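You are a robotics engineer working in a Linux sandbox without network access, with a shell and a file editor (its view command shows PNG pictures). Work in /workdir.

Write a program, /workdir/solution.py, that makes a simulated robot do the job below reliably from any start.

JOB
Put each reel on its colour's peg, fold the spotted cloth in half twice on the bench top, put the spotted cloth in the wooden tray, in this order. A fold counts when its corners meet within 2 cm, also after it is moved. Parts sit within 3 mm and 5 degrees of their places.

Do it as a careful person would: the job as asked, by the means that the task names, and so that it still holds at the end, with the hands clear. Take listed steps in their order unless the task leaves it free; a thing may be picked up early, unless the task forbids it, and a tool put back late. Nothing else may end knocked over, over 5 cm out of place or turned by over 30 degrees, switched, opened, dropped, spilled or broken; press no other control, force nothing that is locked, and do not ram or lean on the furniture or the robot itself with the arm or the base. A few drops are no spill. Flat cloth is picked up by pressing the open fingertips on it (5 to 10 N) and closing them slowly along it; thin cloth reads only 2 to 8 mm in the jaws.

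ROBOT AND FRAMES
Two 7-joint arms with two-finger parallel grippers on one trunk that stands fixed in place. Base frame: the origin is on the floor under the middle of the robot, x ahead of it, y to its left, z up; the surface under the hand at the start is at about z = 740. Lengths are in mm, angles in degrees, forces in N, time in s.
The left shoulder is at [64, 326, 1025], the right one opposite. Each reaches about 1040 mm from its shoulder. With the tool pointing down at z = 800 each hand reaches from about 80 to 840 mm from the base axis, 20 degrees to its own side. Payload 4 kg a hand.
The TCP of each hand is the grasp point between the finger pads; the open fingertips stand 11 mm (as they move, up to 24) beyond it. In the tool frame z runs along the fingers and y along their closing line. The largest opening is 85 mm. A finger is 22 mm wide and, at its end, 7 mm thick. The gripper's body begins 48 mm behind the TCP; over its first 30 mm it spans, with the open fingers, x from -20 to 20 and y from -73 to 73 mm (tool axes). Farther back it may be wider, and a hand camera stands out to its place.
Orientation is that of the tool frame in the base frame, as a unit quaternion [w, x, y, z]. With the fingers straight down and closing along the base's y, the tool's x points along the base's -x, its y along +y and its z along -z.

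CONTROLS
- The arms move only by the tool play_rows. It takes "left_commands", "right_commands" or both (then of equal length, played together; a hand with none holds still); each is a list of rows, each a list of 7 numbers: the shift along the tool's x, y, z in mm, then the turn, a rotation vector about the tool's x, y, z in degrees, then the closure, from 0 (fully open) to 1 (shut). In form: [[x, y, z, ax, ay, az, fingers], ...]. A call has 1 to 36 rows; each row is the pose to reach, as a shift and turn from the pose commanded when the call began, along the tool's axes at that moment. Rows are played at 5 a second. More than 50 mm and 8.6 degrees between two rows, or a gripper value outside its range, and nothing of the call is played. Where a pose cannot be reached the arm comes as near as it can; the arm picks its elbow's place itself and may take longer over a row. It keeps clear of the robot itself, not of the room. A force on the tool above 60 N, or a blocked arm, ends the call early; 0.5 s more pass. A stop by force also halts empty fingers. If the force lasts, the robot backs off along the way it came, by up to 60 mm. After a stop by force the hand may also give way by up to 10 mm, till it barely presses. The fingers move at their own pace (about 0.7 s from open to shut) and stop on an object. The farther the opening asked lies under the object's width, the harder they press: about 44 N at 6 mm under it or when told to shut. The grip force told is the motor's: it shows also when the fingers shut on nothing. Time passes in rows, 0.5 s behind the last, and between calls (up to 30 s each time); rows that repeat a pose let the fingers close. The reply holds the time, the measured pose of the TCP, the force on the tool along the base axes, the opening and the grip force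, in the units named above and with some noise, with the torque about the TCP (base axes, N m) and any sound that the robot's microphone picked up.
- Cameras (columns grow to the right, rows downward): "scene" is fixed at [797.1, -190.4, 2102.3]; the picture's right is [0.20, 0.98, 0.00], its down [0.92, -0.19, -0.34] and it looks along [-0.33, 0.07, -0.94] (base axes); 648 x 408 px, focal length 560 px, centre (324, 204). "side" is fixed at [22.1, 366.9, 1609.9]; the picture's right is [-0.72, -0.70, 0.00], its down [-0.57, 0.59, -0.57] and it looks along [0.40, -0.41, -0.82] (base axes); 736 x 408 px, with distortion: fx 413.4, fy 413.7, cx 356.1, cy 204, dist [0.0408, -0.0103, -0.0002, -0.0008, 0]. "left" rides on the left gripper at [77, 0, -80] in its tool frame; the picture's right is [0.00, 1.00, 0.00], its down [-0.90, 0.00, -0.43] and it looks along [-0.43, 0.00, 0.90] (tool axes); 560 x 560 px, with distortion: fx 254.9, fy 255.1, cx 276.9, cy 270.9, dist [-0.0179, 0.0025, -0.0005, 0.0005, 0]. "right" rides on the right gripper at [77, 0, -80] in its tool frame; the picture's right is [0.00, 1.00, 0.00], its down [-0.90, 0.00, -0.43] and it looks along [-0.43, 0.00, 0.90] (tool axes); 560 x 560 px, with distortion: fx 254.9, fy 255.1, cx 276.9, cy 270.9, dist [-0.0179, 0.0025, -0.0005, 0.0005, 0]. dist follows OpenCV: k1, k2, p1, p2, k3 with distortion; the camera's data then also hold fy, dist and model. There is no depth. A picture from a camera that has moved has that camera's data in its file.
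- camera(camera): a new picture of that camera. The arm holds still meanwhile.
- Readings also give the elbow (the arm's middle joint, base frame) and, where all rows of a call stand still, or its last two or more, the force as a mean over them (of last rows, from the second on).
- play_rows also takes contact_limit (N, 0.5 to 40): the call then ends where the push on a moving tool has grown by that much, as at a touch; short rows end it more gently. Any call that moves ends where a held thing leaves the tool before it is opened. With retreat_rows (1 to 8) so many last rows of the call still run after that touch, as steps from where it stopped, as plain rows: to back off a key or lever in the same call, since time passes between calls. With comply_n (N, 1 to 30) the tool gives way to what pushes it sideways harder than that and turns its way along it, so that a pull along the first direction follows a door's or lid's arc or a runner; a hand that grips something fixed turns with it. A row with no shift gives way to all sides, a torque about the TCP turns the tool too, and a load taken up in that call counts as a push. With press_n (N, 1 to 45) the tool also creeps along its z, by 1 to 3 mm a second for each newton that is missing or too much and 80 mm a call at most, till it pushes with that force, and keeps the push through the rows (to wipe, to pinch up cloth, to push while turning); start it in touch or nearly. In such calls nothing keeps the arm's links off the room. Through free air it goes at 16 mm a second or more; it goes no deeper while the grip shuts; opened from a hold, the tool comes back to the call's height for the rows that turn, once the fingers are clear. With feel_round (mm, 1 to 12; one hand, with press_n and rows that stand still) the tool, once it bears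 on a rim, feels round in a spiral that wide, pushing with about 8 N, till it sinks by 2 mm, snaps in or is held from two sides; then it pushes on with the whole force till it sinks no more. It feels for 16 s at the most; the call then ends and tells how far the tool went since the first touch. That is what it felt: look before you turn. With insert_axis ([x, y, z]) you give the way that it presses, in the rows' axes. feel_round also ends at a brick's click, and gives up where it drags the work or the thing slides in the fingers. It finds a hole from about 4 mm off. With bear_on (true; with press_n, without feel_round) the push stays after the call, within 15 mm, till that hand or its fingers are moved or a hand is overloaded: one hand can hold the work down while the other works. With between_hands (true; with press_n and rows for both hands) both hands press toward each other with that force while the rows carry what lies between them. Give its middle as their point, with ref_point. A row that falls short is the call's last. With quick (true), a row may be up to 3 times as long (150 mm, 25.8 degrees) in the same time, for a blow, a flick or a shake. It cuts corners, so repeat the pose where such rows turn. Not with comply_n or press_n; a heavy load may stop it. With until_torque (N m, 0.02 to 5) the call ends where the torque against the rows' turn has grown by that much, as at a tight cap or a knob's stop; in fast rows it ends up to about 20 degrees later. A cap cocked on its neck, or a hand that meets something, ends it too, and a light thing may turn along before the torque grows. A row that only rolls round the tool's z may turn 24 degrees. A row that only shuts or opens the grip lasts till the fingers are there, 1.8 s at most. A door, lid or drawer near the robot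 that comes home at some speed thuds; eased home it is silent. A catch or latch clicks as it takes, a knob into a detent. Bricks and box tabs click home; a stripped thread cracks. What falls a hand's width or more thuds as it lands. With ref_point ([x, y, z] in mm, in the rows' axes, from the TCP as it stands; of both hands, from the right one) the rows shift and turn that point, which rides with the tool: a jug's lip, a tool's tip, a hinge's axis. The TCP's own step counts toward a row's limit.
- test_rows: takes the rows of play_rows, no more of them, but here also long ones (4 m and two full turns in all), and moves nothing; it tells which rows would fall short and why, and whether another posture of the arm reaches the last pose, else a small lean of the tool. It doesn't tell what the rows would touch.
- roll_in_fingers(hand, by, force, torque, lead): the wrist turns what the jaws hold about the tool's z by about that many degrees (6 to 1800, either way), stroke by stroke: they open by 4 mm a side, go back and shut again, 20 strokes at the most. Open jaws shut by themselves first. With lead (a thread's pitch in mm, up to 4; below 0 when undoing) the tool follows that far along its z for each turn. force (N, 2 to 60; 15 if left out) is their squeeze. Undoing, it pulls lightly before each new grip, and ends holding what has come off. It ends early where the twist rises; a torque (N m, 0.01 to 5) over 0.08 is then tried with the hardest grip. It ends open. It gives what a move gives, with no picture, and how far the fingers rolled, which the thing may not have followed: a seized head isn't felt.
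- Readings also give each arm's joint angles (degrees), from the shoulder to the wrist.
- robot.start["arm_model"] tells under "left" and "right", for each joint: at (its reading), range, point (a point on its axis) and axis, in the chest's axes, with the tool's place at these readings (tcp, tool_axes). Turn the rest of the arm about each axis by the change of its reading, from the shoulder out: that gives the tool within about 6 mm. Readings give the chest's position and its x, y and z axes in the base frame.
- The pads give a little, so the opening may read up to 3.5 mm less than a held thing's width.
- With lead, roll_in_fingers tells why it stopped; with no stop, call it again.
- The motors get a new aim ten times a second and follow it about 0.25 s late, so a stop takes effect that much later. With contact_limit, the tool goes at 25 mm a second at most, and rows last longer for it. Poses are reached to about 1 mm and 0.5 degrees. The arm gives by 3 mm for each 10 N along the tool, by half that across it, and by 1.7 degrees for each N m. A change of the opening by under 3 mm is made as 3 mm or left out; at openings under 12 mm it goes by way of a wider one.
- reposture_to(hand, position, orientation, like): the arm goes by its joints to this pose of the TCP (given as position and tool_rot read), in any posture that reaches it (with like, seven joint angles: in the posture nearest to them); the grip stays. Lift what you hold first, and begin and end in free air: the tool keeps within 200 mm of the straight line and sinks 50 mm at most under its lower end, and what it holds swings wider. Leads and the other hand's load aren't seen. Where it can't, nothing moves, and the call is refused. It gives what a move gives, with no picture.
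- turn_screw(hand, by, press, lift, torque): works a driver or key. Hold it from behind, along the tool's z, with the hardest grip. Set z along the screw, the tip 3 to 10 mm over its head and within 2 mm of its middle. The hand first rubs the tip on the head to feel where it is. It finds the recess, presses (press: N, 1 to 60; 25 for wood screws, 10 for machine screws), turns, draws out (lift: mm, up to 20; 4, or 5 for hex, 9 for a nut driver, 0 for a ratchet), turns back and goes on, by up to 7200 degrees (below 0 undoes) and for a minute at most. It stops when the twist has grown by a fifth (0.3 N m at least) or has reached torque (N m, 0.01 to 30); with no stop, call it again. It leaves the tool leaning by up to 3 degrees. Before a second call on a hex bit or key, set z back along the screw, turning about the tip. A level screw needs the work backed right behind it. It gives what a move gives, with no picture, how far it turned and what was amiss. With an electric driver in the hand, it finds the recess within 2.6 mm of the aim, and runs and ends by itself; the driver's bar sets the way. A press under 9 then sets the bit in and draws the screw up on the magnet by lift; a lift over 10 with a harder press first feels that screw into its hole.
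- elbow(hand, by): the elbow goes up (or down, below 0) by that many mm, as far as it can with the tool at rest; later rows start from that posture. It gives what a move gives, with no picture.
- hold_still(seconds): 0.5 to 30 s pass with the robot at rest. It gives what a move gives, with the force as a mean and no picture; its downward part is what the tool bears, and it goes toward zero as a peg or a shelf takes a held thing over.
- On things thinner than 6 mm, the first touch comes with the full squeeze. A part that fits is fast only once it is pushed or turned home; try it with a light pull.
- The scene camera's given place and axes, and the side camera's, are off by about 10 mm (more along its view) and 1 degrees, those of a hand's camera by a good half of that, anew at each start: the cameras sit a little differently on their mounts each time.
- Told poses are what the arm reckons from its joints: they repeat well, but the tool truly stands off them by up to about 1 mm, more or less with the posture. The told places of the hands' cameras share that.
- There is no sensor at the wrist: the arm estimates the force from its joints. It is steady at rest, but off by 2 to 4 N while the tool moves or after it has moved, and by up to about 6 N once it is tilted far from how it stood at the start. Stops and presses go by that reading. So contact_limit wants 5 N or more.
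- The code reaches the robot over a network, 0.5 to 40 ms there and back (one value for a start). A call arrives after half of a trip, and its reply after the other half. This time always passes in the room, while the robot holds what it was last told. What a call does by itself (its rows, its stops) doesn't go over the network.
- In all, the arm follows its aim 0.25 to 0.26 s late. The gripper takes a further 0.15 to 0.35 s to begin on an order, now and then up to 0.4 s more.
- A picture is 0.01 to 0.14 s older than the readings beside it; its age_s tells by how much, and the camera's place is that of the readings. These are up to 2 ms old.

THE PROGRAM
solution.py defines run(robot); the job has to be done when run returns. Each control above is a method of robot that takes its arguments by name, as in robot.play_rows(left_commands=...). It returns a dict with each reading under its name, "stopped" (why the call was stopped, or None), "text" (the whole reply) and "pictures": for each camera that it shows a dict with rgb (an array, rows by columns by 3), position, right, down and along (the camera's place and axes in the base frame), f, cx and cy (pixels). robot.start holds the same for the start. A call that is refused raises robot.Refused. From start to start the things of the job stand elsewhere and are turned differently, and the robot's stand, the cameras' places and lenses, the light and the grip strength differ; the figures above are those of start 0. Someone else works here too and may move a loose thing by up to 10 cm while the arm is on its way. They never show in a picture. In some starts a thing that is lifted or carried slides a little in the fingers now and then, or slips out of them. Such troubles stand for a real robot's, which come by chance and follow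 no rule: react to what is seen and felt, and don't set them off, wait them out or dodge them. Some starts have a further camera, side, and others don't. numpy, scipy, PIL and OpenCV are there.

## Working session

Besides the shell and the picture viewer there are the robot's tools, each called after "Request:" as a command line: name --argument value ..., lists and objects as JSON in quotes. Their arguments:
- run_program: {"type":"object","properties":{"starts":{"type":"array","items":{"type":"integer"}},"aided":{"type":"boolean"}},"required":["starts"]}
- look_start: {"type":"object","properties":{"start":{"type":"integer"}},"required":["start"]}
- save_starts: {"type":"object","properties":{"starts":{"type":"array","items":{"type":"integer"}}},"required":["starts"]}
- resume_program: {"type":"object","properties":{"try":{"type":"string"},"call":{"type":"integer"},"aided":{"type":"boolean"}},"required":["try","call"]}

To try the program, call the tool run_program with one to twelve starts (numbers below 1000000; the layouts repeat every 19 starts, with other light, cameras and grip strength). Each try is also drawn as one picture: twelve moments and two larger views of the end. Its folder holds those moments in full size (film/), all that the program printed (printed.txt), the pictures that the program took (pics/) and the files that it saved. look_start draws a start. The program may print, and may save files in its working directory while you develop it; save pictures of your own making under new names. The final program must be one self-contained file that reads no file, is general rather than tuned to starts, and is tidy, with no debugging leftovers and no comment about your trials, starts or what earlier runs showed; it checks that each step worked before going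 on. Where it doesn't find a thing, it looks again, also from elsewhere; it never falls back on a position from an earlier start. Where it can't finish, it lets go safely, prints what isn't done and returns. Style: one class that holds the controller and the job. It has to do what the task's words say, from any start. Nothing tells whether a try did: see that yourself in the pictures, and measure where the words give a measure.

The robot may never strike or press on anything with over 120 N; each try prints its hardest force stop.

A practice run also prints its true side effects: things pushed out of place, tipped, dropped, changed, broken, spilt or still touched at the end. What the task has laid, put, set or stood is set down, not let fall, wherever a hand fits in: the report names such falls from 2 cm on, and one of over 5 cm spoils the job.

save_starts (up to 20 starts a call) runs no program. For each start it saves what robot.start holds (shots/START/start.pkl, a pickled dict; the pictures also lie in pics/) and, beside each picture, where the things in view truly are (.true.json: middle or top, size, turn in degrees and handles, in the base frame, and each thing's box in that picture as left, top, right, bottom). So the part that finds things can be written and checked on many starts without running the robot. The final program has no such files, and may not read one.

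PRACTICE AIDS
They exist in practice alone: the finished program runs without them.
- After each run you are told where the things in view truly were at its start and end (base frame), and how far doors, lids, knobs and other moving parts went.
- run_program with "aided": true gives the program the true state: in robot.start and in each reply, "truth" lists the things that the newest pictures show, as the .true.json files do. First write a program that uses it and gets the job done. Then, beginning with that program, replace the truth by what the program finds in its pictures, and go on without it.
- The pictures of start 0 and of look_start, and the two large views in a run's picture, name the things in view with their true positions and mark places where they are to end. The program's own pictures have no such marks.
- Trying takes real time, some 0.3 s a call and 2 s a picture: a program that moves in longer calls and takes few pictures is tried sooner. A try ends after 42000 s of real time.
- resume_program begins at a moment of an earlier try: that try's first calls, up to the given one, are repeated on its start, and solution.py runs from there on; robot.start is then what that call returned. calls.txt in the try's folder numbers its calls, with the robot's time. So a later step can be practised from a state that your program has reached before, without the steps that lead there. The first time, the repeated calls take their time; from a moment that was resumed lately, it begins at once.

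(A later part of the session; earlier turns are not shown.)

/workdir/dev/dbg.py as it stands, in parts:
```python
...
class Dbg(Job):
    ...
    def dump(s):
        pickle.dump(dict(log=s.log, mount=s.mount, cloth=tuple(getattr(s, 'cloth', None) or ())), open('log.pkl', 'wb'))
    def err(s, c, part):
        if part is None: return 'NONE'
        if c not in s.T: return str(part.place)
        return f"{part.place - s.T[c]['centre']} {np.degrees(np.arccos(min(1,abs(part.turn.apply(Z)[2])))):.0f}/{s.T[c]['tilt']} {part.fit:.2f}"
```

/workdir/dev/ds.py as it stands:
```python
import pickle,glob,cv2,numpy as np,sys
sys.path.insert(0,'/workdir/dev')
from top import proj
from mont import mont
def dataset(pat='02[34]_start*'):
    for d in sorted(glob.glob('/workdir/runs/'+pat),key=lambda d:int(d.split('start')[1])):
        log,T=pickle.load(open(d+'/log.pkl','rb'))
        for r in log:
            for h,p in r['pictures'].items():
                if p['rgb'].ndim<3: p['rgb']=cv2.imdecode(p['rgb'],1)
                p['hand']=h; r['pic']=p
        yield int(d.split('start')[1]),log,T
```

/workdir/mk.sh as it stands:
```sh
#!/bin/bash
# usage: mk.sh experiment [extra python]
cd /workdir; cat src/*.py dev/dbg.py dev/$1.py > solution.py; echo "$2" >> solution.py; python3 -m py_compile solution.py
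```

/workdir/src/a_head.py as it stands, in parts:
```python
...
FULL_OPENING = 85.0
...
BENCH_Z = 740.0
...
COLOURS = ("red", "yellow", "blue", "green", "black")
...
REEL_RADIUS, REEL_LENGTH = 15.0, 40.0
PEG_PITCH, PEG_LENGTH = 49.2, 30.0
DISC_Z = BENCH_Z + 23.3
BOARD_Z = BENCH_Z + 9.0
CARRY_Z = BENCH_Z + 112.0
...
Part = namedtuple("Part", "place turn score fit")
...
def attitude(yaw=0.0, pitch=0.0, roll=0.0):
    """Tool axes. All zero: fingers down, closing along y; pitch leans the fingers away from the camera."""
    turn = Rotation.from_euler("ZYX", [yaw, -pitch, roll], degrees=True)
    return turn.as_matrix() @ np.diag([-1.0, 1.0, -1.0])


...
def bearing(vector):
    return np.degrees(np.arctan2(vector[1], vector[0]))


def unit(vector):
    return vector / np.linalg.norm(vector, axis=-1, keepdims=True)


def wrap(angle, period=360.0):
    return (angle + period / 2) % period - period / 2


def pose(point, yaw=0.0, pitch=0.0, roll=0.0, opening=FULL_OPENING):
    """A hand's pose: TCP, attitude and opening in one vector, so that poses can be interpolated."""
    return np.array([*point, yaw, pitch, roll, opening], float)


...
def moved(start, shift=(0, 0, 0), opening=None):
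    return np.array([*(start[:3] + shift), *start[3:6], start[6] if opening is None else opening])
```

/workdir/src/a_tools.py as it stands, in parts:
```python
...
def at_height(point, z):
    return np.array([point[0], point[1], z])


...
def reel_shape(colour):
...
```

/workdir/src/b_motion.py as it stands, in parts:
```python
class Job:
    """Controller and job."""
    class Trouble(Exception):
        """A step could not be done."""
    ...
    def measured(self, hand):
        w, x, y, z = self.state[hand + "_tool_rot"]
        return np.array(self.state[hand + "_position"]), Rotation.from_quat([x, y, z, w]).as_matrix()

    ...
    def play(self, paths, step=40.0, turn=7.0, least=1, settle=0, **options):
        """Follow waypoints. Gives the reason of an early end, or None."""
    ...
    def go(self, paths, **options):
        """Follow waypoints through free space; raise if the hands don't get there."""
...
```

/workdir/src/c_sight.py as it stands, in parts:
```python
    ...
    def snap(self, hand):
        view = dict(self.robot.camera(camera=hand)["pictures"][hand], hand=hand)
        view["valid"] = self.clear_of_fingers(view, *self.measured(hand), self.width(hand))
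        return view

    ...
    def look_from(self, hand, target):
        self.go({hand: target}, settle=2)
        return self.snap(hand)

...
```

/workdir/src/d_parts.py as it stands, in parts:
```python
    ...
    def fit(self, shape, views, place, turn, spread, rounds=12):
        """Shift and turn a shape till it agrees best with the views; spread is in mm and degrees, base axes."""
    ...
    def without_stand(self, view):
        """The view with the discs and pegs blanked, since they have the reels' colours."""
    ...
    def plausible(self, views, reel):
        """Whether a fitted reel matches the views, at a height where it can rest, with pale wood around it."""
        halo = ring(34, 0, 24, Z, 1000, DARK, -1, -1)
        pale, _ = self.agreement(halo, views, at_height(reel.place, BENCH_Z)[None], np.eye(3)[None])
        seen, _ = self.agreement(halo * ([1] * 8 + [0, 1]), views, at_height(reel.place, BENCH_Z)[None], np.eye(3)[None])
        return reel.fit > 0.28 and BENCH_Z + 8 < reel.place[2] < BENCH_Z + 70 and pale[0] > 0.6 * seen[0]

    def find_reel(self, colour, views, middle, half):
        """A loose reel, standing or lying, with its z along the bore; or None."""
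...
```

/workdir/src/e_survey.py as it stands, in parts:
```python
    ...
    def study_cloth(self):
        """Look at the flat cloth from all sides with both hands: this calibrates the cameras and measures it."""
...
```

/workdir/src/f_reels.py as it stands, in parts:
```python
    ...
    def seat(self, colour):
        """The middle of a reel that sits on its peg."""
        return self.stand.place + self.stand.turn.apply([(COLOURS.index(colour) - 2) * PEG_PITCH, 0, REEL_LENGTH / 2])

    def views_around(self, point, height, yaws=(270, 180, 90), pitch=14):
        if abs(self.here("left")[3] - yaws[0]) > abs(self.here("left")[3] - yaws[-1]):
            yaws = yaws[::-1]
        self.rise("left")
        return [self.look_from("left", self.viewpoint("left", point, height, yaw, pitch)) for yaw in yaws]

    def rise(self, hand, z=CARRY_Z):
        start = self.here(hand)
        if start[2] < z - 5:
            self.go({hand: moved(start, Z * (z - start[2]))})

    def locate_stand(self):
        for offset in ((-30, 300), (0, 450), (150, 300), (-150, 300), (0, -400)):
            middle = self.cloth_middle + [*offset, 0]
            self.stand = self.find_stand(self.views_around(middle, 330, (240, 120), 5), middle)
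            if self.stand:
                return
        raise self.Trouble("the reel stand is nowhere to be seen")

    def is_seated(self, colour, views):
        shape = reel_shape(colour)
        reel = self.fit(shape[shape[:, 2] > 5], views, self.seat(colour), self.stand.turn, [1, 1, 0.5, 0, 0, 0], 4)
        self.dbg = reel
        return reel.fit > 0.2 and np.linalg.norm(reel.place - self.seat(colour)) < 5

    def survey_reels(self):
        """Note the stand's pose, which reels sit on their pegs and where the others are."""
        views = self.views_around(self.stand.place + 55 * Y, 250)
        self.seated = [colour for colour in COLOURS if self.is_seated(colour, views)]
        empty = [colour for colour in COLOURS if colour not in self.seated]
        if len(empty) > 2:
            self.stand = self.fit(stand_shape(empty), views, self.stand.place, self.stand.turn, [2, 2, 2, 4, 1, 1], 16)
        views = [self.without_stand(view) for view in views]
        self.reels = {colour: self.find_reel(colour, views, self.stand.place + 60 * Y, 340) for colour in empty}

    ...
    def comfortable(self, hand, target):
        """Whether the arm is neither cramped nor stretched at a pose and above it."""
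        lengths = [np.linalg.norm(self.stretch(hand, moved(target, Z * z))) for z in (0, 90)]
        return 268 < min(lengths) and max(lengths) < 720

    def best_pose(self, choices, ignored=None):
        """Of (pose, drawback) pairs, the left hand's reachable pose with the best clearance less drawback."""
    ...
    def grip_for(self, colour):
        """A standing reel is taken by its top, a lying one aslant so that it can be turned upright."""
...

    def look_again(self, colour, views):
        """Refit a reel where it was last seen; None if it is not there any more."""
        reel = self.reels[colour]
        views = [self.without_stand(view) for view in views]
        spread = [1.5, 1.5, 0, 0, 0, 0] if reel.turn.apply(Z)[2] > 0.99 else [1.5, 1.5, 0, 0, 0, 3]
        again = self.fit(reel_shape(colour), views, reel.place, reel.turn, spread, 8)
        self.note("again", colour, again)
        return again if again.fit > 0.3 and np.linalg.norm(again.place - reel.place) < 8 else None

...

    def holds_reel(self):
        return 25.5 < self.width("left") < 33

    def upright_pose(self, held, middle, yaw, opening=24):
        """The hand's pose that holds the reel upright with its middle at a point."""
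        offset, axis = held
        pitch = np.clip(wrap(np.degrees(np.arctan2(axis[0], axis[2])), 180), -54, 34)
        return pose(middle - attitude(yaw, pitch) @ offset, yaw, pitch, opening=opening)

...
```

```bash
cd /workdir && cat dev/dbg.py dev/x_reels.py dev/x_cloth.py dev/off.py dev/sheet.py
```

```text
import pickle, time
np.set_printoptions(precision=1, suppress=True, linewidth=200)
class Dbg(Job):
    "logs pictures and compares with the truth"
    def __init__(s, robot):
        if 'arm_model' not in robot.start: robot.start['arm_model'] = {h: {'point': [0, [60, 330 * SIDE[h], 0]]} for h in HANDS}
        super().__init__(robot); s.T = {}; s.log = []; s.take(robot.start)
    def take(s, r):
        s.now = {t['name'].replace(' waxed thread reel', ''): t for t in r.get('truth') or []}; s.T.update(s.now)
    def snap(s, hand):
        r = s.robot.camera(camera=hand); s.take(r)
        view = dict(r["pictures"][hand], hand=hand); view["valid"] = s.clear_of_fingers(view, *s.measured(hand), s.width(hand))
        s.log.append(dict({k: v for k, v in view.items() if k != 'valid'}, rgb=cv2.imencode('.png', view['rgb'])[1], truth=s.now, tcp=s.measured(hand), width=s.width(hand), clock=s.state['clock']))
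        return view
    def dump(s):
        pickle.dump(dict(log=s.log, mount=s.mount, cloth=tuple(getattr(s, 'cloth', None) or ())), open('log.pkl', 'wb'))
    def err(s, c, part):
        if part is None: return 'NONE'
        if c not in s.T: return str(part.place)
        return f"{part.place - s.T[c]['centre']} {np.degrees(np.arccos(min(1,abs(part.turn.apply(Z)[2])))):.0f}/{s.T[c]['tilt']} {part.fit:.2f}"
class Exp(Dbg):
    def note(s, tag, c, x):
        if tag == 'again': print(c, 'again', s.err(c, x), end='; ')
        elif tag in ('lifted', 'carried'):
            s.snap('left'); tcp, A = s.measured('left'); t = s.now.get(c)
            if t: print(tag, (np.array(t['centre']) - tcp) @ A - x[0], t['tilt'], s.width('left'), end='; ')
        else: print(tag, str(x[0])[:0], x[1])
def run(robot):
    s = Exp(robot)
    try:
        s.study_cloth()
        if 'spotted cloth' in s.T: print('cal %.2f' % s.dbg, s.mount['left'], 'corners', (s.cloth.corners - s.T['spotted cloth']['own_corners'])[:, :2].round(1).tolist(), s.state['clock'])
        s.locate_stand(); s.survey_reels()
        print('stand', s.stand.place - [*s.T['reel stand']['centre'][:2], DISC_Z], s.stand.turn.as_euler('ZYX', degrees=True), round(s.stand.fit, 2), s.seated, ' | '.join(c + ' ' + s.err(c, r) for c, r in s.reels.items()))
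        for c in sorted([c for c in s.reels if s.reels[c]], key=lambda c: s.reels[c].place[1]): s.put_reel(c)
        s.survey_reels(); print(s.seated)
    except Job.Trouble as e:
        print('TROUBLE', e, [l[:200] for l in s.state['text'].split('\n') if 'row' in l])
    s.dump()
import pickle
np.set_printoptions(precision=1, suppress=True, linewidth=160)
def ext(w): return np.interp(w, *FINGER_REACH)
def corner_pose(point, yaw, pitch, roll=0.0, opening=0.0):
    "lowest corner of the fingertips at a point"
    A = attitude(yaw, pitch, roll)
    side = A[:, 0] * 11 * np.clip(-A[2, 0] / 0.2, -1, 1)
    return pose(point - A[:, 2] * ext(opening) - side, yaw, pitch, roll, opening)
class Exp(Job):
    T = {}
    def look(s, cam='scene'):
        r = s.robot.camera(camera=cam); s.T.update({t['name']: t for t in r['truth']})
    def corners(s, tag, cam='scene'):
        s.T.pop('spotted cloth', None); s.look(cam)
        if 'spotted cloth' not in s.T: s.look('right')
        C = np.array(s.T['spotted cloth']['own_corners'])
        d = lambda i, j: int(round(np.linalg.norm(C[i] - C[j])))
        if tag: print(tag, C.astype(int).tolist(), 'gaps', d(0, 1), d(2, 3), '|', d(0, 3), d(1, 2), '|', d(0, 2), d(1, 3))
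        return C
    def hold(s, hands, opening=None): return {h: moved(s.aim[h], opening=opening) for h in hands}
    def pinch(s, poses, force=7):
        s.go({h: moved(p, Z * 22) for h, p in poses.items()})
        s.go({h: moved(p, Z * 4) for h, p in poses.items()}, step=6)
        s.play({h: s.here(h) for h in poses}, least=6, press_n=force)
        s.play({h: moved(s.here(h), opening=0) for h in poses}, least=5, press_n=force)
        s.go({h: moved(s.here(h), Z * .5, opening=0) for h in poses})
        print('pinch', [(s.width(h), s.state[h + '_position'][2]) for h in poses])
    def rolled(s, hand, point, yaw):
        for roll in range(0, 41, 2):
            p = tip_pose(point, yaw, 0, -roll, 0)
            if np.linalg.norm(s.stretch(hand, p)) < 700: break
        return p
    def fold1(s, P, skew):
        C = s.corners('flat'); C[:, 2] = 740
        b = np.array(s.T['reel board']['centre']); s.board = b
        near, far = (C[0] + C[1]) / 2, (C[2] + C[3]) / 2
        u = unit(far - near); v = unit(C[0] - C[1] + C[3] - C[2])
        shear = u @ v * 150 * skew
        near = near + u * 14 + v * ((P + 3) / 2 * -1 * SIDE + shear); far = far - u * 14 + v * ((P + 3) / 2 * -1 * SIDE - shear)
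        yaw = bearing(far - near); half = np.linalg.norm(far - near) / 2
        poses = {'left': tip_pose(near, yaw, opening=38), 'right': tip_pose(far, yaw, opening=38)}
        s.go({h: moved(p, Z * 140) for h, p in poses.items()})
        s.pinch(poses)
        xs = max(b[0] - 25, 420); y0 = b[1] - 85 - 25
        s.go({'left': [tip_pose(near + Z * z, yaw, opening=0) for z in (40, 181)], 'right': [tip_pose(far + Z * z, yaw, opening=0) for z in (40, 181)]}, step=18)
        mid = (near + far) / 2; end = np.array([xs, y0, 740])
        way = [(mid + (end - mid) * t + Z * (181 + 12 * min(1, 3 * t)), yaw * (1 - t)) for t in np.linspace(0, 1, 6)[1:]]
        s.go({'left': [s.rolled('left', c - heading(a) * half, a) for c, a in way], 'right': [tip_pose(c + heading(a) * half, a, opening=0) for c, a in way]}, step=25, settle=3)
        d = np.arange(0, 320.1, 320 / 21); z = np.interp(d, [0, 15, 160, 200, 320], [181, 174, 154, 134, 6])
        s.go({'left': [s.rolled('left', end - Y * a + Z * c - X * half, 0) for a, c in zip(d, z)], 'right': [tip_pose(end - Y * a + Z * c + X * half, opening=0) for a, c in zip(d, z)]}, step=30)
        s.go(s.hold(HANDS, 16), settle=1)
        s.go({h: moved(s.aim[h], Z * 32 - Y * 15) for h in HANDS}, step=12)
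        s.go({h: pose(s.aim[h][:3] + Z * 100 + Y * 100, opening=40) for h in HANDS})
        s.crease = y0 - 320 - 12; s.xs = xs
        return s.corners('fold1')
    def fold2(s, C, tilt, inside, W, F, WR=40):
        # corners 0,3 left (bottom or top), 1,2 right
        top = [1, 2] if C[1, 2] + C[2, 2] >= C[0, 2] + C[3, 2] else [0, 3]
        edge = max((C[0, 1] + C[3, 1]) / 2, (C[1, 1] + C[2, 1]) / 2)
        crease = ((C[0, 1] + C[3, 1]) / 2 + (C[1, 1] + C[2, 1]) / 2) / 2 - 178
        x = C[:, 0].mean(); slope = (C[2, 1] + C[3, 1] - C[0, 1] - C[1, 1]) / 600
        print('protrusion', (C[1, 1] + C[2, 1] - C[0, 1] - C[3, 1]) / 2, 'crease', crease, s.crease, 'slope', slope)
        A = np.array([x, edge - inside, 740]); B = np.array([x + slope * 170, crease + 4, 740])
        L = lambda p, w=0: corner_pose(p, 90, -tilt, opening=w)
        R = lambda p, w=0: corner_pose(p, -90, -12, opening=w)
        s.go({'left': moved(L(A, W), Z * 110 + Y * 40), 'right': moved(R(B, WR), Z * 110 - Y * 40)})
        s.look('left'); s.look('right')
        s.pinch({'left': L(A, W), 'right': R(B, WR)}, F)
        s.look('left'); s.look('right')
        s.go({'left': L(A + Z * 155), 'right': R(B + Z * 155)}, step=15, settle=3)
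        s.corners('hang'); s.look('left')
        tx = s.T['wooden tray']['centre'][0] if 'wooden tray' in s.T else s.board[0] - 20
        cx = max(np.clip(tx - 80, 330, max(385, tx - 110)), s.board[0] - 195 + 35)
        shift = X * (cx + 300 - x) + Y * (s.board[1] - 85 - 40 - A[1])
        s.go({'left': L(A + shift + Z * 158), 'right': R(B + shift + Z * 158)}, step=25, settle=3)
        d = np.arange(15, 301, 15); z = np.interp(d, [0, 15, 160, 200, 300], [155, 142, 122, 100, 8])
        s.go({'left': [L(A + shift - X * a + Z * c) for a, c in zip(d, z)], 'right': [R(B + shift - X * a + Z * c) for a, c in zip(d, z)]}, step=30)
        s.go(s.hold(HANDS, 22), settle=1)
        s.go({h: moved(s.aim[h], Z * 37 - X * 25) for h in HANDS}, step=10)
        s.go({'left': moved(s.aim['left'], Z * 90 + X * 90 + Y * 40, 85), 'right': moved(s.aim['right'], Z * 90 + X * 90 - Y * 40, 85)})
        C = s.corners('fold2'); s.look('left'); s.look('right')
        print('delta', (C[1] + C[2] - C[0] - C[3]) / 2)
SIDE = 1
def run(robot):
    s = Exp(robot); s.T.update({t['name']: t for t in robot.start['truth']})
    rng = np.random.default_rng(int(abs(sum(robot.start['pictures']['scene']['position'])) * 10))
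    v = VARIANTS[rng.integers(len(VARIANTS))]; print('VARIANT', v)
    s.reposture('left', s.camera_over('left', (400, 200), 420)); s.look('left')
    s.reposture('right', s.camera_over('right', (420, -470), 420)); s.look('right')
    try:
        C = s.fold1(v['P'], v['skew'])
        s.fold2(C, v['tilt'], v['inside'], v['W'], v['F'])
    except Job.Trouble as e:
        print('TROUBLE', e, [l[:200] for l in s.state['text'].split('\n') if 'row' in l])
import sys,glob,time; sys.path.insert(0,'/workdir/dev')
from ds import *
exec(''.join(open(f).read() for f in sorted(glob.glob('/workdir/src/*.py'))))
np.set_printoptions(precision=1, suppress=True, linewidth=170)
def job():
    s=Job.__new__(Job); s.mount={h:np.zeros(6) for h in HANDS}; return s
def view_of(r):
    v=dict(r['pic']); h=v['hand']; w,x,y,z=r['state'][h+'_tool_rot']
    v['tcp']=np.array(r['state'][h+'_position']); v['tool']=Rotation.from_quat([x,y,z,w]).as_matrix()
    v['valid']=job().clear_of_fingers(v,v['tcp'],v['tool'],r['state'][h+'_width']); return v
def logs(pat):
    for d in sorted(glob.glob('/workdir/runs/'+pat),key=lambda d:(d.split('/')[-1][:3],int(d.split('start')[1]))):
        try: L=pickle.load(open(d+'/log.pkl','rb'))
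        except FileNotFoundError: continue
        s=job(); s.mount=L['mount']
        if L['cloth']: s.cloth=Cloth(*L['cloth']); s.cloth_middle=s.cloth.corners.mean(0)
        for v in L['log']:
            v['rgb']=cv2.imdecode(v['rgb'],1); v['valid']=s.clear_of_fingers(v,*v['tcp'],v['width'])
        yield int(d.split('start')[1]),s,L['log']
def draw(s,v,P,im=None,col=(255,0,0),r=1):
    im=v['rgb'][:,:,::-1].copy() if im is None else im
    for p in s.project(v,np.atleast_2d(P)): cv2.circle(im,tuple(p.round().astype(int).tolist()),r,col,-1)
    return im
import sys,glob; sys.path.insert(0,'/workdir/dev')
from mont import *
# usage: sheet.py RUNGLOB COLS SCALE [slice]
ims=[]
for d in sorted(glob.glob('/workdir/runs/'+sys.argv[1]+'/')):
    fs=[f for f in sorted(glob.glob(d+'pics/*.png')) if '/000_' not in f and 'scene' not in f and 'side' not in f]
    if len(sys.argv)>4: fs=eval('fs['+sys.argv[4]+']') if ':' in sys.argv[4] else [fs[int(i)] for i in sys.argv[4].split(',')]
    for f in fs:
        im=cv2.imread(f)[:450].copy(); cv2.putText(im,d.split('/')[-2].replace('start','')+' '+os.path.basename(f)[:-4],(5,25),0,0.8,(255,255,255),2); ims.append(im)
mont(ims,'/workdir/view/a.png',int(sys.argv[2]),float(sys.argv[3]))
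```

```bash
cd /workdir && python3 - <<'EOF'
import re
p='src/f_reels.py'; s=open(p).read()
a=s.index('    def look_again('); b=s.index('    def holds_reel(')
s=s[:a]+'''    def still_there(self, colour, view):
        reel = self.reels[colour]
        again = self.fit(reel_shape(colour), [self.without_stand(view)], reel.place, reel.turn, [2, 2, 0, 0, 0, 0], 8)
        self.note("again", colour, again)
        return again.fit > 0.3 and np.linalg.norm(again.place - reel.place) < 3.5

    def pick(self, colour):
        """Grip a reel, and note its place and axis in the tool's frame."""
        grip, reel = self.grip_for(colour), self.reels[colour]
        self.rise("left")
        self.go({"left": pose(at_height(grip, CARRY_Z), *grip[3:6])})
        if not self.still_there(colour, self.look_from("left", moved(grip, Z * 48, FULL_OPENING))):
            raise self.Trouble(f"the {colour} reel has moved")
        self.go({"left": moved(grip, Z * 42)}, settle=2)
        if self.play({"left": grip}, step=6, contact_limit=10):
            raise self.Trouble(f"the hand met something on its way to the {colour} reel")
        self.go({"left": moved(grip, opening=24)}, settle=1)
        if not self.holds_reel():
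            raise self.Trouble(f"the {colour} reel was missed")
        tcp, axes = self.measured("left")
        self.held = (reel.place - tcp) @ axes * [1, 0, 1], unit(reel.turn.apply(Z) @ axes * [1, 0, 1])

'''+s[b:]
a=s.index('    def upright_pose(')
s=s[:a]+'''    def upright_pose(self, middle, yaw, opening=24):
        """The hand's pose that holds the reel upright with its middle at a point."""
        offset, axis = self.held
        pitch = np.clip(wrap(np.degrees(np.arctan2(axis[0], axis[2])), 180), -54, 34)
        return pose(middle - attitude(yaw, pitch) @ offset, yaw, pitch, opening=opening)

    def carry_reel(self, target):
        self.rise("left")
        self.go({"left": [pose(at_height(target, CARRY_Z), *target[3:]), target]}, settle=1)
        if not self.holds_reel():
            raise self.Trouble("the reel slipped out of the fingers")

    def release(self, opening=44):
        start = self.here("left")
        self.go({"left": moved(start, opening=opening)}, settle=1)
        self.go({"left": moved(start, Z * 45, opening)}, step=15)

    def stand_up(self, colour):
        """Stand the held reel on a free place of the bench."""
        here = self.here("left")
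        choices = []
        for x, y in product((-90, -30, 30, 90, 150), (165, 215)):
            middle = at_height(self.stand.place + [x, y, 0], BENCH_Z + REEL_LENGTH / 2)
            others = [np.linalg.norm(reel.place - middle) for c, reel in self.reels.items() if reel and c != colour]
            if min(others, default=99) > 62 and self.comfortable("left", pose(middle + 16 * Z)):
                way = np.linalg.norm(middle - here[:3]) / 200
                choices += [(self.upright_pose(middle, yaw, 44), way + abs(yaw - here[3]) / 60)
                            for yaw in range(-20, 300, 20)]
        target = moved(self.best_pose(choices, colour), opening=24)
        self.carry_reel(moved(target, Z * 16))
        self.play({"left": moved(target, Z * -8)}, step=2, contact_limit=6)
        tcp, axes = self.measured("left")
        self.release()
        place = at_height(tcp + axes @ self.held[0], BENCH_Z + REEL_LENGTH / 2)
        self.reels[colour] = Part(place, Rotation.identity(), 0, 0)

    def set_on_peg(self, colour):
        """Lower the held reel onto its peg. Where it meets the peg's tip, lift it and try a little to the side."""
        row = bearing(self.stand.turn.apply(X))
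        choices = [(self.upright_pose(self.seat(colour), (row + yaw + 40) % 360 - 40, 40), abs(yaw - 180) / 60)
                   for yaw in (0, 20, 140, 160, 180, 200, 220)]
        target = moved(self.best_pose(choices, colour), opening=24)
        self.carry_reel(moved(target, Z * (PEG_LENGTH + 5)))
        self.note("carried", colour, self.held)
        for k, shift in enumerate(PEG_SEARCH):
            trial = moved(target, attitude(target[3]) @ [shift.real, shift.imag, 0])
            self.go({"left": pose(at_height(trial, self.here("left")[2]), *trial[3:])}, settle=1)
            stop = self.play({"left": moved(trial, Z * -7)}, step=2.5, contact_limit=6)
            if not stop or not self.holds_reel():
                break
            if self.here("left")[2] < target[2] + PEG_LENGTH / 2:
                self.note("inserted", colour, (k, self.here("left")[:3] - target[:3]))
                self.release(40)
                self.seated.append(colour)
                del self.reels[colour]
                return
            self.go({"left": moved(self.here("left"), Z * 4)})
        raise self.Trouble(f"the {colour} reel does not go onto its peg")

    def put_reel(self, colour):
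        try:
            self.pick(colour)
            if abs(self.reels[colour].turn.apply(Z)[2]) < 0.99:
                self.stand_up(colour)
                self.pick(colour)
            self.set_on_peg(colour)
        except self.Trouble:
            if self.aim["left"][6] < 30 and self.holds_reel():
                self.stand_up(colour)
            raise

    def put_reels(self):
        for _ in range(14):
            try:
                self.survey_reels()
                if not self.reels:
                    return
                found = [colour for colour, reel in self.reels.items() if reel] or self.search_reels()
                for colour in sorted(found, key=lambda colour: self.reels[colour].place[1]):
                    self.put_reel(colour)
            except self.Trouble as trouble:
                print(f"Trying again: {trouble}.")
        raise self.Trouble("not all reels are on their pegs")

    def search_reels(self):
        """Look farther afield for reels that were not seen around the stand. Gives the colours found."""
        for offset in ((0, 220), (0, -150), (220, 50), (-100, 50), (0, -350)):
            middle = self.stand.place + [*offset, 0]
            views = [self.without_stand(view) for view in self.views_around(middle, 230)]
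            self.reels = {colour: self.find_reel(colour, views, middle, 200) for colour in self.reels}
            if any(self.reels.values()):
                return [colour for colour, reel in self.reels.items() if reel]
        raise self.Trouble(f"the {' and '.join(self.reels)} reel is nowhere to be seen")
'''
s=s.replace('return reel.fit > 0.2 and np.linalg.norm(reel.place - self.seat(colour)) < 5','return reel.fit > 0.4 and np.linalg.norm(reel.place - self.seat(colour)) < 5').replace('        self.dbg = reel\n','')
s=s.replace('self.stand.place + 60 * Y, 340)','self.stand.place + 70 * Y, 240)')
open(p,'w').write(s)
p='src/a_head.py'; s=open(p).read()
s=s.replace('''DISC_Z =''','''# Shifts along the tool's x and y, as complex numbers, by which a reel feels for its peg.
PEG_SEARCH = [0] + [radius * np.exp(1j * np.radians(angle + turn)) for radius, turn in ((1.9, 0), (3.3, 30), (3.8, 0))
                    for angle in (0, 180, 60, 240, 300, 120)]
DISC_Z =''')
open(p,'w').write(s)
p='src/d_parts.py'; s=open(p).read()
s=s.replace('and pale[0] > 0.6 * seen[0]','and pale[0] > 0.6 * max(seen[0], 900)')
open(p,'w').write(s)
EOF
cat > dev/x_reels.py <<'EOF'
class Exp(Dbg):
    def note(s, tag, c, x):
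        if tag == 'again': print(c[:3], (x.place - s.reels[c].place)[:2], end=' ')
        elif tag == 'carried':
            s.snap('left'); tcp, A = s.measured('left'); t = s.now.get(c)
            if t: print('hand', (np.array(t['centre']) - tcp) @ A - x[0], t['tilt'], 'seat', (s.seat(c) - s.T['reel stand']['centre'] - s.stand.turn.apply([(COLOURS.index(c) - 2) * PEG_PITCH, 0, 0]))[:2], end=' ')
        else: print('try', x[0], x[1][2].round(1))
    def survey_reels(s):
        super().survey_reels()
        print('survey', s.stand.turn.as_euler('ZYX', degrees=True), round(s.stand.fit, 2), len(s.seated), ' | '.join(c[:3] + ' ' + s.err(c, r) for c, r in s.reels.items() if r is None or c not in s.T or np.linalg.norm(r.place - s.T[c]['centre']) > 2.2))
def run(robot):
    s = Exp(robot)
    try:
        s.study_cloth(); s.locate_stand(); s.put_reels()
        print('DONE', s.state['clock'])
    except Job.Trouble as e:
        print('TROUBLE', e, [l[:200] for l in s.state['text'].split('\n') if 'row' in l])
    s.dump()
EOF
./mk.sh x_reels
```

```text
(no output)
```

Request:
run_program --starts '[0,1,2,3,5,14]' --aided true

```text
start 0: the program ran to its end; ended at 254 s after 198 calls; force stops 0; side effects: none; picture: runs/028_start0/film.png
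truly, at the start (base frame, mm): red waxed thread reel middle [431.0, 271.0, 769.0], turned -25.0 degrees; yellow waxed thread reel middle [553.0, 245.0, 769.0], turned -90.0 degrees; blue waxed thread reel middle [354.0, 322.0, 754.0], turned 174.0 degrees; green waxed thread reel middle [299.0, 238.0, 769.0], turned -101.0 degrees; black waxed thread reel middle [426.0, 216.0, 769.0], turned -104.0 degrees; spotted cloth middle [501.0, -94.0, 741.0], its own corners [[370.0, 112.0, 741.0], [327.0, -248.0, 741.0], [624.0, -292.0, 741.0], [667.0, 68.0, 742.0]], 100% lying open; bench top top [635.0, -155.0, 740.0], turned -90.0 degrees; sewing tray top [391.0, -423.0, 745.0], turned -95.0 degrees; reel board middle [435.0, 200.0, 747.0], turned -90.0 degrees; reel stand middle [435.0, 160.0, 771.0], turned -90.0 degrees; wooden tray middle [391.0, -423.0, 752.0], turned -95.0 degrees
truly, at the end (base frame, mm): red waxed thread reel middle [337.0, 159.0, 783.0], turned -25.0 degrees; yellow waxed thread reel middle [386.0, 160.0, 783.0], turned -90.0 degrees; blue waxed thread reel middle [435.0, 160.0, 783.0], turned 132.0 degrees; green waxed thread reel middle [484.0, 159.0, 783.0], turned -101.0 degrees; black waxed thread reel middle [533.0, 159.0, 783.0], turned -34.0 degrees; spotted cloth middle [501.0, -94.0, 741.0], its own corners [[370.0, 112.0, 741.0], [327.0, -248.0, 741.0], [624.0, -292.0, 741.0], [667.0, 68.0, 742.0]], 100% lying open; bench top top [635.0, -155.0, 740.0], turned -90.0 degrees; sewing tray top [391.0, -423.0, 745.0], turned -95.0 degrees; reel stand middle [435.0, 160.0, 771.0], turned -90.0 degrees; reel board middle [435.0, 200.0, 747.0], turned -90.0 degrees; wooden tray middle [391.0, -423.0, 752.0], turned -95.0 degrees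; teal t-shirt middle [629.0, -646.0, 772.0], its own corners (two of the hem, then the upper outer ends) [[541.0, -654.0, 742.0], [614.0, -641.0, 741.0], [674.0, -744.0, 741.0], [570.0, -570.0, 741.0]], the middle of its top edge [716.0, -669.0, 742.0], 21% lying open
survey [ 0.1 -0.   0.4] 0.81 0 
bla [1.1 1.1] hand [0.5 0.1 1.5] 0 seat [-0.7  0. ] try 0 0.7
gre [-1.7  1.6] hand [0.8 0.1 1.2] 0 seat [-0.7  0. ] try 0 0.3
yel [-1.6  1.3] hand [ 0.5 -0.   0.4] 0 seat [-0.7  0. ] try 0 -0.1
red [-0.3  1.3] hand [ 0.1 -0.2  1.4] 0 seat [-0.7  0. ] try 0 0.8
blu [ 0.8 -3. ] blu [-2.7 -4.1] Trying again: the blue reel has moved.
survey [ 0.1 -0.   0.4] 0.81 4 blu [-3.3  3.2 -3.4] 0/0 0.58
blu [-1.  -2.8] hand [ 3.   0.2 -3.9] 1 seat [-0.7  0. ] try 14 -4.4
survey [ 0.1 -0.   0.4] 0.81 5 
DONE 254.5

start 1: the program ran to its end; ended at 398 s after 287 calls; force stops 0; side effects: none; picture: runs/028_start1/film.png
truly, at the start (base frame, mm): red waxed thread reel middle [313.0, 4.0, 754.0], turned -89.0 degrees; yellow waxed thread reel middle [478.0, 118.0, 769.0], turned -160.0 degrees; blue waxed thread reel middle [329.0, 127.0, 760.0], turned -171.0 degrees; green waxed thread reel middle [423.0, 154.0, 764.0], turned 129.0 degrees; black waxed thread reel middle [534.0, 74.0, 769.0], turned -113.0 degrees; spotted cloth middle [568.0, -244.0, 741.0], its own corners [[479.0, -20.0, 757.0], [368.0, -361.0, 741.0], [650.0, -462.0, 741.0], [761.0, -118.0, 742.0]], 100% lying open; bench top top [685.0, -305.0, 740.0], turned -90.0 degrees; sewing tray top [491.0, -572.0, 745.0], turned -90.0 degrees; reel stand middle [485.0, 10.0, 771.0], turned -90.0 degrees; reel board middle [485.0, 50.0, 747.0], turned -90.0 degrees; wooden tray middle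 [491.0, -572.0, 752.0], turned -90.0 degrees
truly, at the end (base frame, mm): red waxed thread reel middle [386.0, 9.0, 783.0], turned -15.0 degrees; yellow waxed thread reel middle [435.0, 9.0, 783.0], turned -160.0 degrees; blue waxed thread reel middle [484.0, 9.0, 783.0], turned -171.0 degrees; green waxed thread reel middle [533.0, 10.0, 783.0], turned -116.0 degrees; black waxed thread reel middle [582.0, 10.0, 783.0], turned -136.0 degrees; spotted cloth middle [568.0, -244.0, 741.0], its own corners [[479.0, -20.0, 757.0], [368.0, -361.0, 741.0], [650.0, -462.0, 741.0], [761.0, -118.0, 742.0]], 100% lying open; bench top top [685.0, -305.0, 740.0], turned -90.0 degrees; sewing tray top [491.0, -572.0, 745.0], turned -90.0 degrees; reel stand middle [484.0, 9.0, 771.0], turned -90.0 degrees; reel board middle [484.0, 50.0, 747.0], turned -90.0 degrees; wooden tray middle [491.0, -572.0, 752.0], turned -90.0 degrees; teal t-shirt middle [679.0, -796.0, 772.0], its own corners (two of the hem, then the upper outer ends) [[592.0, -803.0, 742.0], [664.0, -791.0, 741.0], [725.0, -894.0, 741.0], [620.0, -720.0, 741.0]], the middle of its top edge [766.0, -819.0, 742.0], 21% lying open
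survey [0.  0.2 0.4] 0.79 0 blu [-2.1 -0.5 -2.3] 0/0 0.47
red [0.4 1.3] red [ 3.8 -1. ] Trying again: the red reel has moved.
survey [ 0.1 -0.1  1.1] 0.79 0 red [-2.4  2.7 -3.8] 0/0 0.56
bla [-0.7  0.1] Trying again: the reel slipped out of the fingers.
survey [ 0.1 -0.1  0.4] 0.79 0 red [-1.8  2.2 -3.5] 0/0 0.56 | blu [-1.7 -0.2 -2. ] 0/0 0.49
bla [ 0.3 -0.6] Trying again: the reel slipped out of the fingers.
survey [0.2 0.1 0.8] 0.79 0 red [-2.   2.6 -3.8] 0/0 0.55
bla [ 1.2 -0.2] Trying again: a move ended early (out of reach).
survey [ 0.2 -0.   0.6] 0.79 0 red [-1.9  2.3 -3.6] 0/0 0.56 | blu [-1.5 -0.5 -1.5] 0/0 0.46
yel [-0.4 -0.3] hand [ 0.1  0.1 -0.4] 0 seat [-0.5 -1.2] try 0 0.2
blu [ 0.5 -0.3] hand [ 1.5  0.4 -1.7] 0 seat [ 0.5 -0.2] try 2 -1.4
gre [ 70.9 -49.1] Trying again: the green reel has moved.
survey [0.3 0.  1.8] 0.74 2 red [-1.9  2.1 -3.6] 0/0 0.57 | gre [-1.8  0.2 -2.1] 0/0 0.40
bla [-0.1 -0.4] hand [ 0.7  0.1 -0.5] 0 seat [-0.1 -1.4] try 4 0.1
red [-0.1 -3.6] Trying again: the red reel has moved.
survey [0.3 0.  1.8] 0.74 3 red [-1.3  1.3 -2.4] 0/0 0.57 | gre [-2.7  1.7 -3.4] 0/0 0.42
red [-0.6 -2.6] hand [ 1.6 -0.6 -2. ] 0 seat [-0.1 -1.4] try 4 -2.1
gre [ 0.3 -2.9] hand [ 2.5  0.3 -0.9] 0 seat [-0.1 -1.4] try 8 -0.1
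survey [0.3 0.  1.8] 0.74 5 
DONE 397.7

start 2: the program ran to its end; ended at 169 s after 126 calls; force stops 0; side effects: none; picture: runs/028_start2/film.png
truly, at the start (base frame, mm): red waxed thread reel middle [485.0, 145.0, 769.0], turned -90.0 degrees; yellow waxed thread reel middle [603.0, 145.0, 769.0], turned -90.0 degrees; blue waxed thread reel middle [363.0, 168.0, 769.0], turned 83.0 degrees; green waxed thread reel middle [375.0, 111.0, 769.0], turned -101.0 degrees; black waxed thread reel middle [437.0, 156.0, 769.0], turned -53.0 degrees; spotted cloth middle [536.0, -180.0, 741.0], its own corners [[422.0, 33.0, 756.0], [350.0, -319.0, 741.0], [641.0, -385.0, 741.0], [714.0, -32.0, 742.0]], 100% lying open; bench top top [685.0, -255.0, 740.0], turned -90.0 degrees; sewing tray top [494.0, -509.0, 745.0], turned -94.0 degrees; reel stand middle [485.0, 60.0, 771.0], turned -90.0 degrees; reel board middle [485.0, 100.0, 747.0], turned -90.0 degrees; wooden tray middle [494.0, -509.0, 752.0], turned -94.0 degrees
truly, at the end (base frame, mm): red waxed thread reel middle [387.0, 59.0, 783.0], turned -90.0 degrees; yellow waxed thread reel middle [436.0, 60.0, 783.0], turned -90.0 degrees; blue waxed thread reel middle [485.0, 60.0, 783.0], turned 81.0 degrees; green waxed thread reel middle [534.0, 59.0, 783.0], turned -31.0 degrees; black waxed thread reel middle [583.0, 59.0, 783.0], turned -53.0 degrees; spotted cloth middle [536.0, -180.0, 741.0], its own corners [[422.0, 33.0, 756.0], [350.0, -319.0, 741.0], [641.0, -385.0, 741.0], [714.0, -32.0, 742.0]], 100% lying open; bench top top [685.0, -255.0, 740.0], turned -90.0 degrees; sewing tray top [494.0, -509.0, 745.0], turned -94.0 degrees; reel stand middle [485.0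, 60.0, 771.0], turned -90.0 degrees; reel board middle [485.0, 100.0, 747.0], turned -90.0 degrees; wooden tray middle [494.0, -509.0, 752.0], turned -94.0 degrees; teal t-shirt middle [679.0, -746.0, 772.0], its own corners (two of the hem, then the upper outer ends) [[591.0, -754.0, 742.0], [664.0, -741.0, 741.0], [724.0, -844.0, 741.0], [620.0, -670.0, 741.0]], the middle of its top edge [766.0, -769.0, 742.0], 21% lying open
survey [-0.3  0.2  0.1] 0.74 0 
gre [-1.6 -0.3] hand [1.  0.3 0.8] 0 seat [-0.2  0.1] try 0 0.4
yel [-2.1 -0.3] hand [-1.4  0.5  0.7] 1 seat [-1.2  0.1] try 0 0.5
red [-0.9 -2.2] hand [0.4 0.8 0. ] 0 seat [0.8 0.1] try 0 -0.5
bla [-0.9 -2.8] hand [-0.7  0.9  0.4] 0 seat [-0.2  0.1] try 0 0.4
blu [-0.2 -2.7] hand [ 0.7  0.8 -0.7] 0 seat [0.8 0.1] try 0 -0.9
survey [-0.3  0.2  0.1] 0.74 5 
DONE 168.7

start 3: the program ran to its end; ended at 254 s after 185 calls; force stops 0; side effects: none; picture: runs/028_start3/film.png
truly, at the start (base frame, mm): red waxed thread reel middle [385.0, 145.0, 769.0], turned -90.0 degrees; yellow waxed thread reel middle [543.0, 57.0, 760.0], turned -76.0 degrees; blue waxed thread reel middle [217.0, 138.0, 754.0], turned -93.0 degrees; green waxed thread reel middle [313.0, 200.0, 760.0], turned -44.0 degrees; black waxed thread reel middle [444.0, 145.0, 769.0], turned -90.0 degrees; spotted cloth middle [462.0, -204.0, 741.0], its own corners [[321.0, -5.0, 741.0], [295.0, -366.0, 741.0], [594.0, -396.0, 741.0], [620.0, -35.0, 742.0]], 100% lying open; bench top top [585.0, -255.0, 740.0], turned -90.0 degrees; sewing tray top [384.0, -513.0, 745.0], turned -85.0 degrees; reel stand middle [385.0, 60.0, 771.0], turned -90.0 degrees; reel board middle [385.0, 100.0, 747.0], turned -90.0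 degrees; wooden tray middle [384.0, -513.0, 752.0], turned -85.0 degrees
truly, at the end (base frame, mm): red waxed thread reel middle [286.0, 60.0, 783.0], turned -90.0 degrees; yellow waxed thread reel middle [335.0, 60.0, 783.0], turned -75.0 degrees; blue waxed thread reel middle [384.0, 60.0, 783.0], turned 6.0 degrees; green waxed thread reel middle [433.0, 60.0, 783.0], turned -45.0 degrees; black waxed thread reel middle [482.0, 60.0, 783.0], turned -84.0 degrees; spotted cloth middle [462.0, -204.0, 741.0], its own corners [[321.0, -5.0, 741.0], [295.0, -366.0, 741.0], [594.0, -396.0, 741.0], [620.0, -35.0, 742.0]], 100% lying open; bench top top [585.0, -255.0, 740.0], turned -90.0 degrees; sewing tray top [384.0, -513.0, 745.0], turned -85.0 degrees; reel stand middle [384.0, 60.0, 771.0], turned -90.0 degrees; reel board middle [384.0, 100.0, 747.0], turned -90.0 degrees; wooden tray middle [384.0, -513.0, 752.0], turned -85.0 degrees; teal t-shirt middle [579.0, -746.0, 772.0], its own corners (two of the hem, then the upper outer ends) [[492.0, -753.0, 742.0], [564.0, -741.0, 741.0], [624.0, -844.0, 741.0], [520.0, -670.0, 741.0]], the middle of its top edge [666.0, -769.0, 742.0], 21% lying open
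survey [ 0.  -0.   0.3] 0.79 0 yel [ 2.3 -1.3 -1.8] 0/0 0.44
yel [-3.8  0.8] Trying again: the yellow reel has moved.
survey [-0.   0.1  0.1] 0.79 0 yel [ 2.3 -1.5 -2. ] 0/0 0.45
yel [-3.9  0.8] Trying again: the yellow reel has moved.
survey [ 0.1 -0.1  0.5] 0.79 0 yel [ 1.8 -1.2 -1.4] 0/0 0.45
yel [-2.8  0.7] hand [-2.6  0.   1.8] 0 seat [-0.1 -0.4] try 5 2.3
blu [-0.3  0.1] blu [-2.7 -1.2] hand [-2.7  0.   0.3] 179 seat [ 0.9 -1.4] try 1 0.2
bla [-1.1 -0.2] hand [-0.1 -0.4 -0.5] 0 seat [ 0.9 -0.4] try 0 -0.2
red [-0.3 -0.2] hand [-0.2  0.3  0.1] 0 seat [-0.1 -0.4] try 0 0.5
gre [-0.3 -0.6] hand [ 0.9  0.2 -1.4] 0 seat [-0.1 -0.4] try 2 -0.5
survey [ 0.1 -0.1  0.5] 0.79 5 
DONE 254.2

start 5: the program ran to its end; ended at 232 s after 166 calls; force stops 0; side effects: none; picture: runs/028_start5/film.png
truly, at the start (base frame, mm): red waxed thread reel middle [266.0, 134.0, 769.0], turned -95.0 degrees; yellow waxed thread reel middle [543.0, 94.0, 760.0], turned 155.0 degrees; blue waxed thread reel middle [252.0, 218.0, 755.0], turned -180.0 degrees; green waxed thread reel middle [361.0, 220.0, 754.0], turned -11.0 degrees; black waxed thread reel middle [444.0, 145.0, 769.0], turned -90.0 degrees; spotted cloth middle [450.0, -199.0, 741.0], its own corners [[318.0, 7.0, 741.0], [276.0, -354.0, 741.0], [573.0, -397.0, 741.0], [615.0, -37.0, 742.0]], 100% lying open; bench top top [585.0, -255.0, 740.0], turned -90.0 degrees; sewing tray top [329.0, -539.0, 745.0], turned -91.0 degrees; reel stand middle [385.0, 60.0, 771.0], turned -90.0 degrees; reel board middle [385.0, 100.0, 747.0], turned -90.0 degrees; wooden tray middle [329.0, -539.0, 752.0], turned -91.0 degrees
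truly, at the end (base frame, mm): red waxed thread reel middle [287.0, 60.0, 783.0], turned -95.0 degrees; yellow waxed thread reel middle [336.0, 60.0, 783.0], turned 156.0 degrees; blue waxed thread reel middle [386.0, 60.0, 783.0], turned -164.0 degrees; green waxed thread reel middle [434.0, 61.0, 783.0], turned 15.0 degrees; black waxed thread reel middle [483.0, 61.0, 783.0], turned -89.0 degrees; spotted cloth middle [450.0, -199.0, 741.0], its own corners [[318.0, 7.0, 741.0], [276.0, -354.0, 741.0], [573.0, -397.0, 741.0], [615.0, -37.0, 742.0]], 100% lying open; bench top top [585.0, -255.0, 740.0], turned -90.0 degrees; sewing tray top [329.0, -539.0, 745.0], turned -91.0 degrees; reel stand middle [385.0, 60.0, 771.0], turned -90.0 degrees; reel board middle [385.0, 100.0, 747.0], turned -90.0 degrees; wooden tray middle [329.0, -539.0, 752.0], turned -91.0 degrees; teal t-shirt middle [579.0, -746.0, 772.0], its own corners (two of the hem, then the upper outer ends) [[492.0, -753.0, 742.0], [564.0, -741.0, 741.0], [624.0, -844.0, 741.0], [520.0, -670.0, 741.0]], the middle of its top edge [666.0, -769.0, 742.0], 21% lying open
survey [ 0.1 -0.2  0.5] 0.8 0 
yel [-1.5 -0.9] hand [-0.2 -0.2 -0.4] 0 seat [-0.6 -0.4] try 0 -0.3
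red [0.1 0.3] hand [ 1.1 -0.8 -0.2] 0 seat [-0.6 -0.4] try 0 -0.1
bla [ 0.1 -0.4] hand [ 0.7 -0.8  0.9] 0 seat [-0.6 -0.4] try 0 -0.3
blu [0.6 1. ] blu [-1.3  6.2] Trying again: the blue reel has moved.
survey [ 0.1 -0.2  0.5] 0.8 3 
gre [ 0.6 -0.5] gre [-1.4 -3. ] hand [ 0.3 -0.3 -0. ] 0 seat [-0.6 -0.4] try 0 -0.5
blu [-0.3 -1.6] hand [ 0.5 -0.4 -2.2] 180 seat [-0.6 -0.4] try 0 -1.9
survey [ 0.1 -0.2  0.5] 0.8 5 
DONE 231.5

start 14: the program ran to its end; ended at 224 s after 162 calls; force stops 0; side effects: none; picture: runs/028_start14/film.png
truly, at the start (base frame, mm): red waxed thread reel middle [488.0, 164.0, 769.0], turned 33.0 degrees; yellow waxed thread reel middle [603.0, 145.0, 769.0], turned -90.0 degrees; blue waxed thread reel middle [302.0, 131.0, 755.0], turned -88.0 degrees; green waxed thread reel middle [426.0, 145.0, 769.0], turned -90.0 degrees; black waxed thread reel middle [544.0, 145.0, 769.0], turned -90.0 degrees; spotted cloth middle [497.0, -232.0, 742.0], its own corners [[409.0, -6.0, 741.0], [297.0, -350.0, 741.0], [575.0, -438.0, 752.0], [691.0, -107.0, 742.0]], 100% lying open; bench top top [685.0, -255.0, 740.0], turned -90.0 degrees; sewing tray top [494.0, -515.0, 745.0], turned -84.0 degrees; reel board middle [485.0, 100.0, 747.0], turned -90.0 degrees; reel stand middle [485.0, 60.0, 771.0], turned -90.0 degrees
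truly, at the end (base frame, mm): red waxed thread reel middle [386.0, 61.0, 783.0], turned 33.0 degrees; yellow waxed thread reel middle [435.0, 61.0, 783.0], turned -91.0 degrees; blue waxed thread reel middle [484.0, 61.0, 783.0], turned -124.0 degrees; green waxed thread reel middle [533.0, 61.0, 783.0], turned -90.0 degrees; black waxed thread reel middle [582.0, 60.0, 783.0], turned -90.0 degrees; spotted cloth middle [497.0, -232.0, 742.0], its own corners [[409.0, -6.0, 741.0], [297.0, -350.0, 741.0], [575.0, -438.0, 752.0], [691.0, -107.0, 742.0]], 100% lying open; bench top top [685.0, -255.0, 740.0], turned -90.0 degrees; sewing tray top [494.0, -515.0, 745.0], turned -84.0 degrees; reel stand middle [484.0, 60.0, 771.0], turned -90.0 degrees; reel board middle [484.0, 100.0, 747.0], turned -90.0 degrees; wooden tray middle [494.0, -515.0, 752.0], turned -84.0 degrees; teal t-shirt middle [679.0, -746.0, 772.0], its own corners (two of the hem, then the upper outer ends) [[592.0, -753.0, 742.0], [664.0, -741.0, 741.0], [724.0, -844.0, 741.0], [620.0, -670.0, 741.0]], the middle of its top edge [766.0, -769.0, 742.0], 21% lying open
survey [-0.4  0.3 -0.4] 0.77 0 blu [-1.7  0.8 -1.8] 90/91 0.67
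blu [ 0.5 -2.2] blu [-5.4 -5.2] Trying again: the blue reel has moved.
survey [-0.4 -0.1  0.2] 0.76 0 
yel [-1.9  0.1] hand [-1.1 -0.2 -1.3] 1 seat [-0.4 -0.6] try 0 -0.4
bla [-2.1 -1.1] hand [-0.7 -0.6 -1.6] 0 seat [ 0.6 -0.6] try 0 -1.0
gre [-1.3 -1.9] hand [-0.2 -0.4 -2.1] 1 seat [0.6 0.4] try 0 -1.4
red [-2.2 -1.8] hand [-1.2  0.1 -1.2] 0 seat [ 0.6 -0.6] try 0 -0.7
blu [-1.  -2.8] hand [-0.3 -0.1 -2.7] 180 seat [ 0.6 -0.6] try 4 -2.0
survey [-0.4 -0.1  0.2] 0.76 5 
DONE 224.0
```

```bash
cd /workdir && head -c 600 runs/028_start1/calls.txt; echo; sed -n '58,108p' runs/028_start1/calls.txt | cut -c1-220; ls runs/028_start1 runs/028_start1/pics | head -80 | tr '\n' ' '
```

```text
1 2.3 s reposture_to
2 5.6 s reposture_to
3 7.1 s play_rows
4 7.1 s camera
5 9.2 s play_rows
6 9.2 s camera
7 11.8 s play_rows
8 11.8 s camera
9 14.0 s play_rows
10 14.0 s camera
11 16.4 s play_rows
12 16.4 s camera
13 19.0 s play_rows
14 19.1 s camera
15 21.8 s play_rows
16 21.9 s camera
17 27.2 s play_rows
18 30.6 s play_rows
19 30.6 s camera
20 33.2 s play_rows
21 33.2 s camera
22 35.4 s play_rows
23 35.4 s camera
24 37.8 s play_rows
25 37.8 s camera
26 40.4 s play_rows
27 40.4 s camera
28 43.0 s play_rows
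29 43.0 s camera
30 47.2 s play_rows
31 47.2 s camera
32 51.8 s play_rows
33 51.8 s c
58 91.3 s camera
59 92.0 s play_rows
60 95.6 s play_rows
61 95.6 s camera
62 99.1 s play_rows
63 99.1 s camera
64 102.7 s play_rows
65 102.7 s camera
66 105.7 s test_rows
67 110.0 s play_rows
68 111.1 s play_rows
69 111.2 s camera
70 112.4 s play_rows
71 114.8 s play_rows
72 115.7 s play_rows
73 115.7 s test_rows
74 116.8 s play_rows
75 118.3 s play_rows
76 119.3 s play_rows
77 120.0 s play_rows
78 123.7 s play_rows
79 123.7 s camera
80 127.2 s play_rows
81 127.2 s camera
82 130.8 s play_rows
83 130.8 s camera
84 133.8 s test_rows
85 138.7 s play_rows
86 139.4 s play_rows
87 140.6 s play_rows
88 140.6 s camera
89 141.8 s play_rows
90 144.0 s play_rows
91 144.9 s play_rows
92 144.9 s test_rows
93 146.1 s play_rows
94 146.8 s play_rows
95 149.7 s play_rows
96 150.4 s play_rows
97 153.9 s play_rows
98 153.9 s camera
99 157.5 s play_rows
100 157.5 s camera
101 161.0 s play_rows
102 161.0 s camera
103 164.0 s test_rows
104 168.3 s play_rows
105 169.4 s play_rows
106 169.4 s camera
107 171.1 s play_rows
108 173.3 s play_rows
runs/028_start1: calls.txt film film.png log.pkl pics printed.txt solution.py  runs/028_start1/pics: 000_left.json 000_left.png 000_right.json 000_right.png 000_scene.json 000_scene.png 000_side.json 000_side.png 005_right.json 005_right.png 007_right.json 007_right.png 010_right.json 010_right.png 012_right.json 012_right.png 014_right.json 014_right.png 017_right.json 017_right.png 019_right.json 019_right.png 023_left.json 023_left.png 026_left.json 026_left.png 028_left.json 028_left.png 030_left.json 030_left.png 033_left.json 033_left.png 035_left.json 035_left.png 038_left.json 038_left.png 040_left.json 040_left.png 043_left.json 043_left.png 045_left.json 045_left.png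 048_left.json 048_left.png 054_left.json 054_left.png 071_left.json 071_left.png 075_left.json 075_left.png 077_left.json 077_left.png 080_left.json 080_left.png 085_left.json 085_left.png 097_left.json 097_left.png 099_left.json 099_left.png 102_left.json 102_left.png 108_left.json 108_left.png 120_left.json 120_left.png 122_left.json 122_left.png 124_left.json 124_left.png 
```

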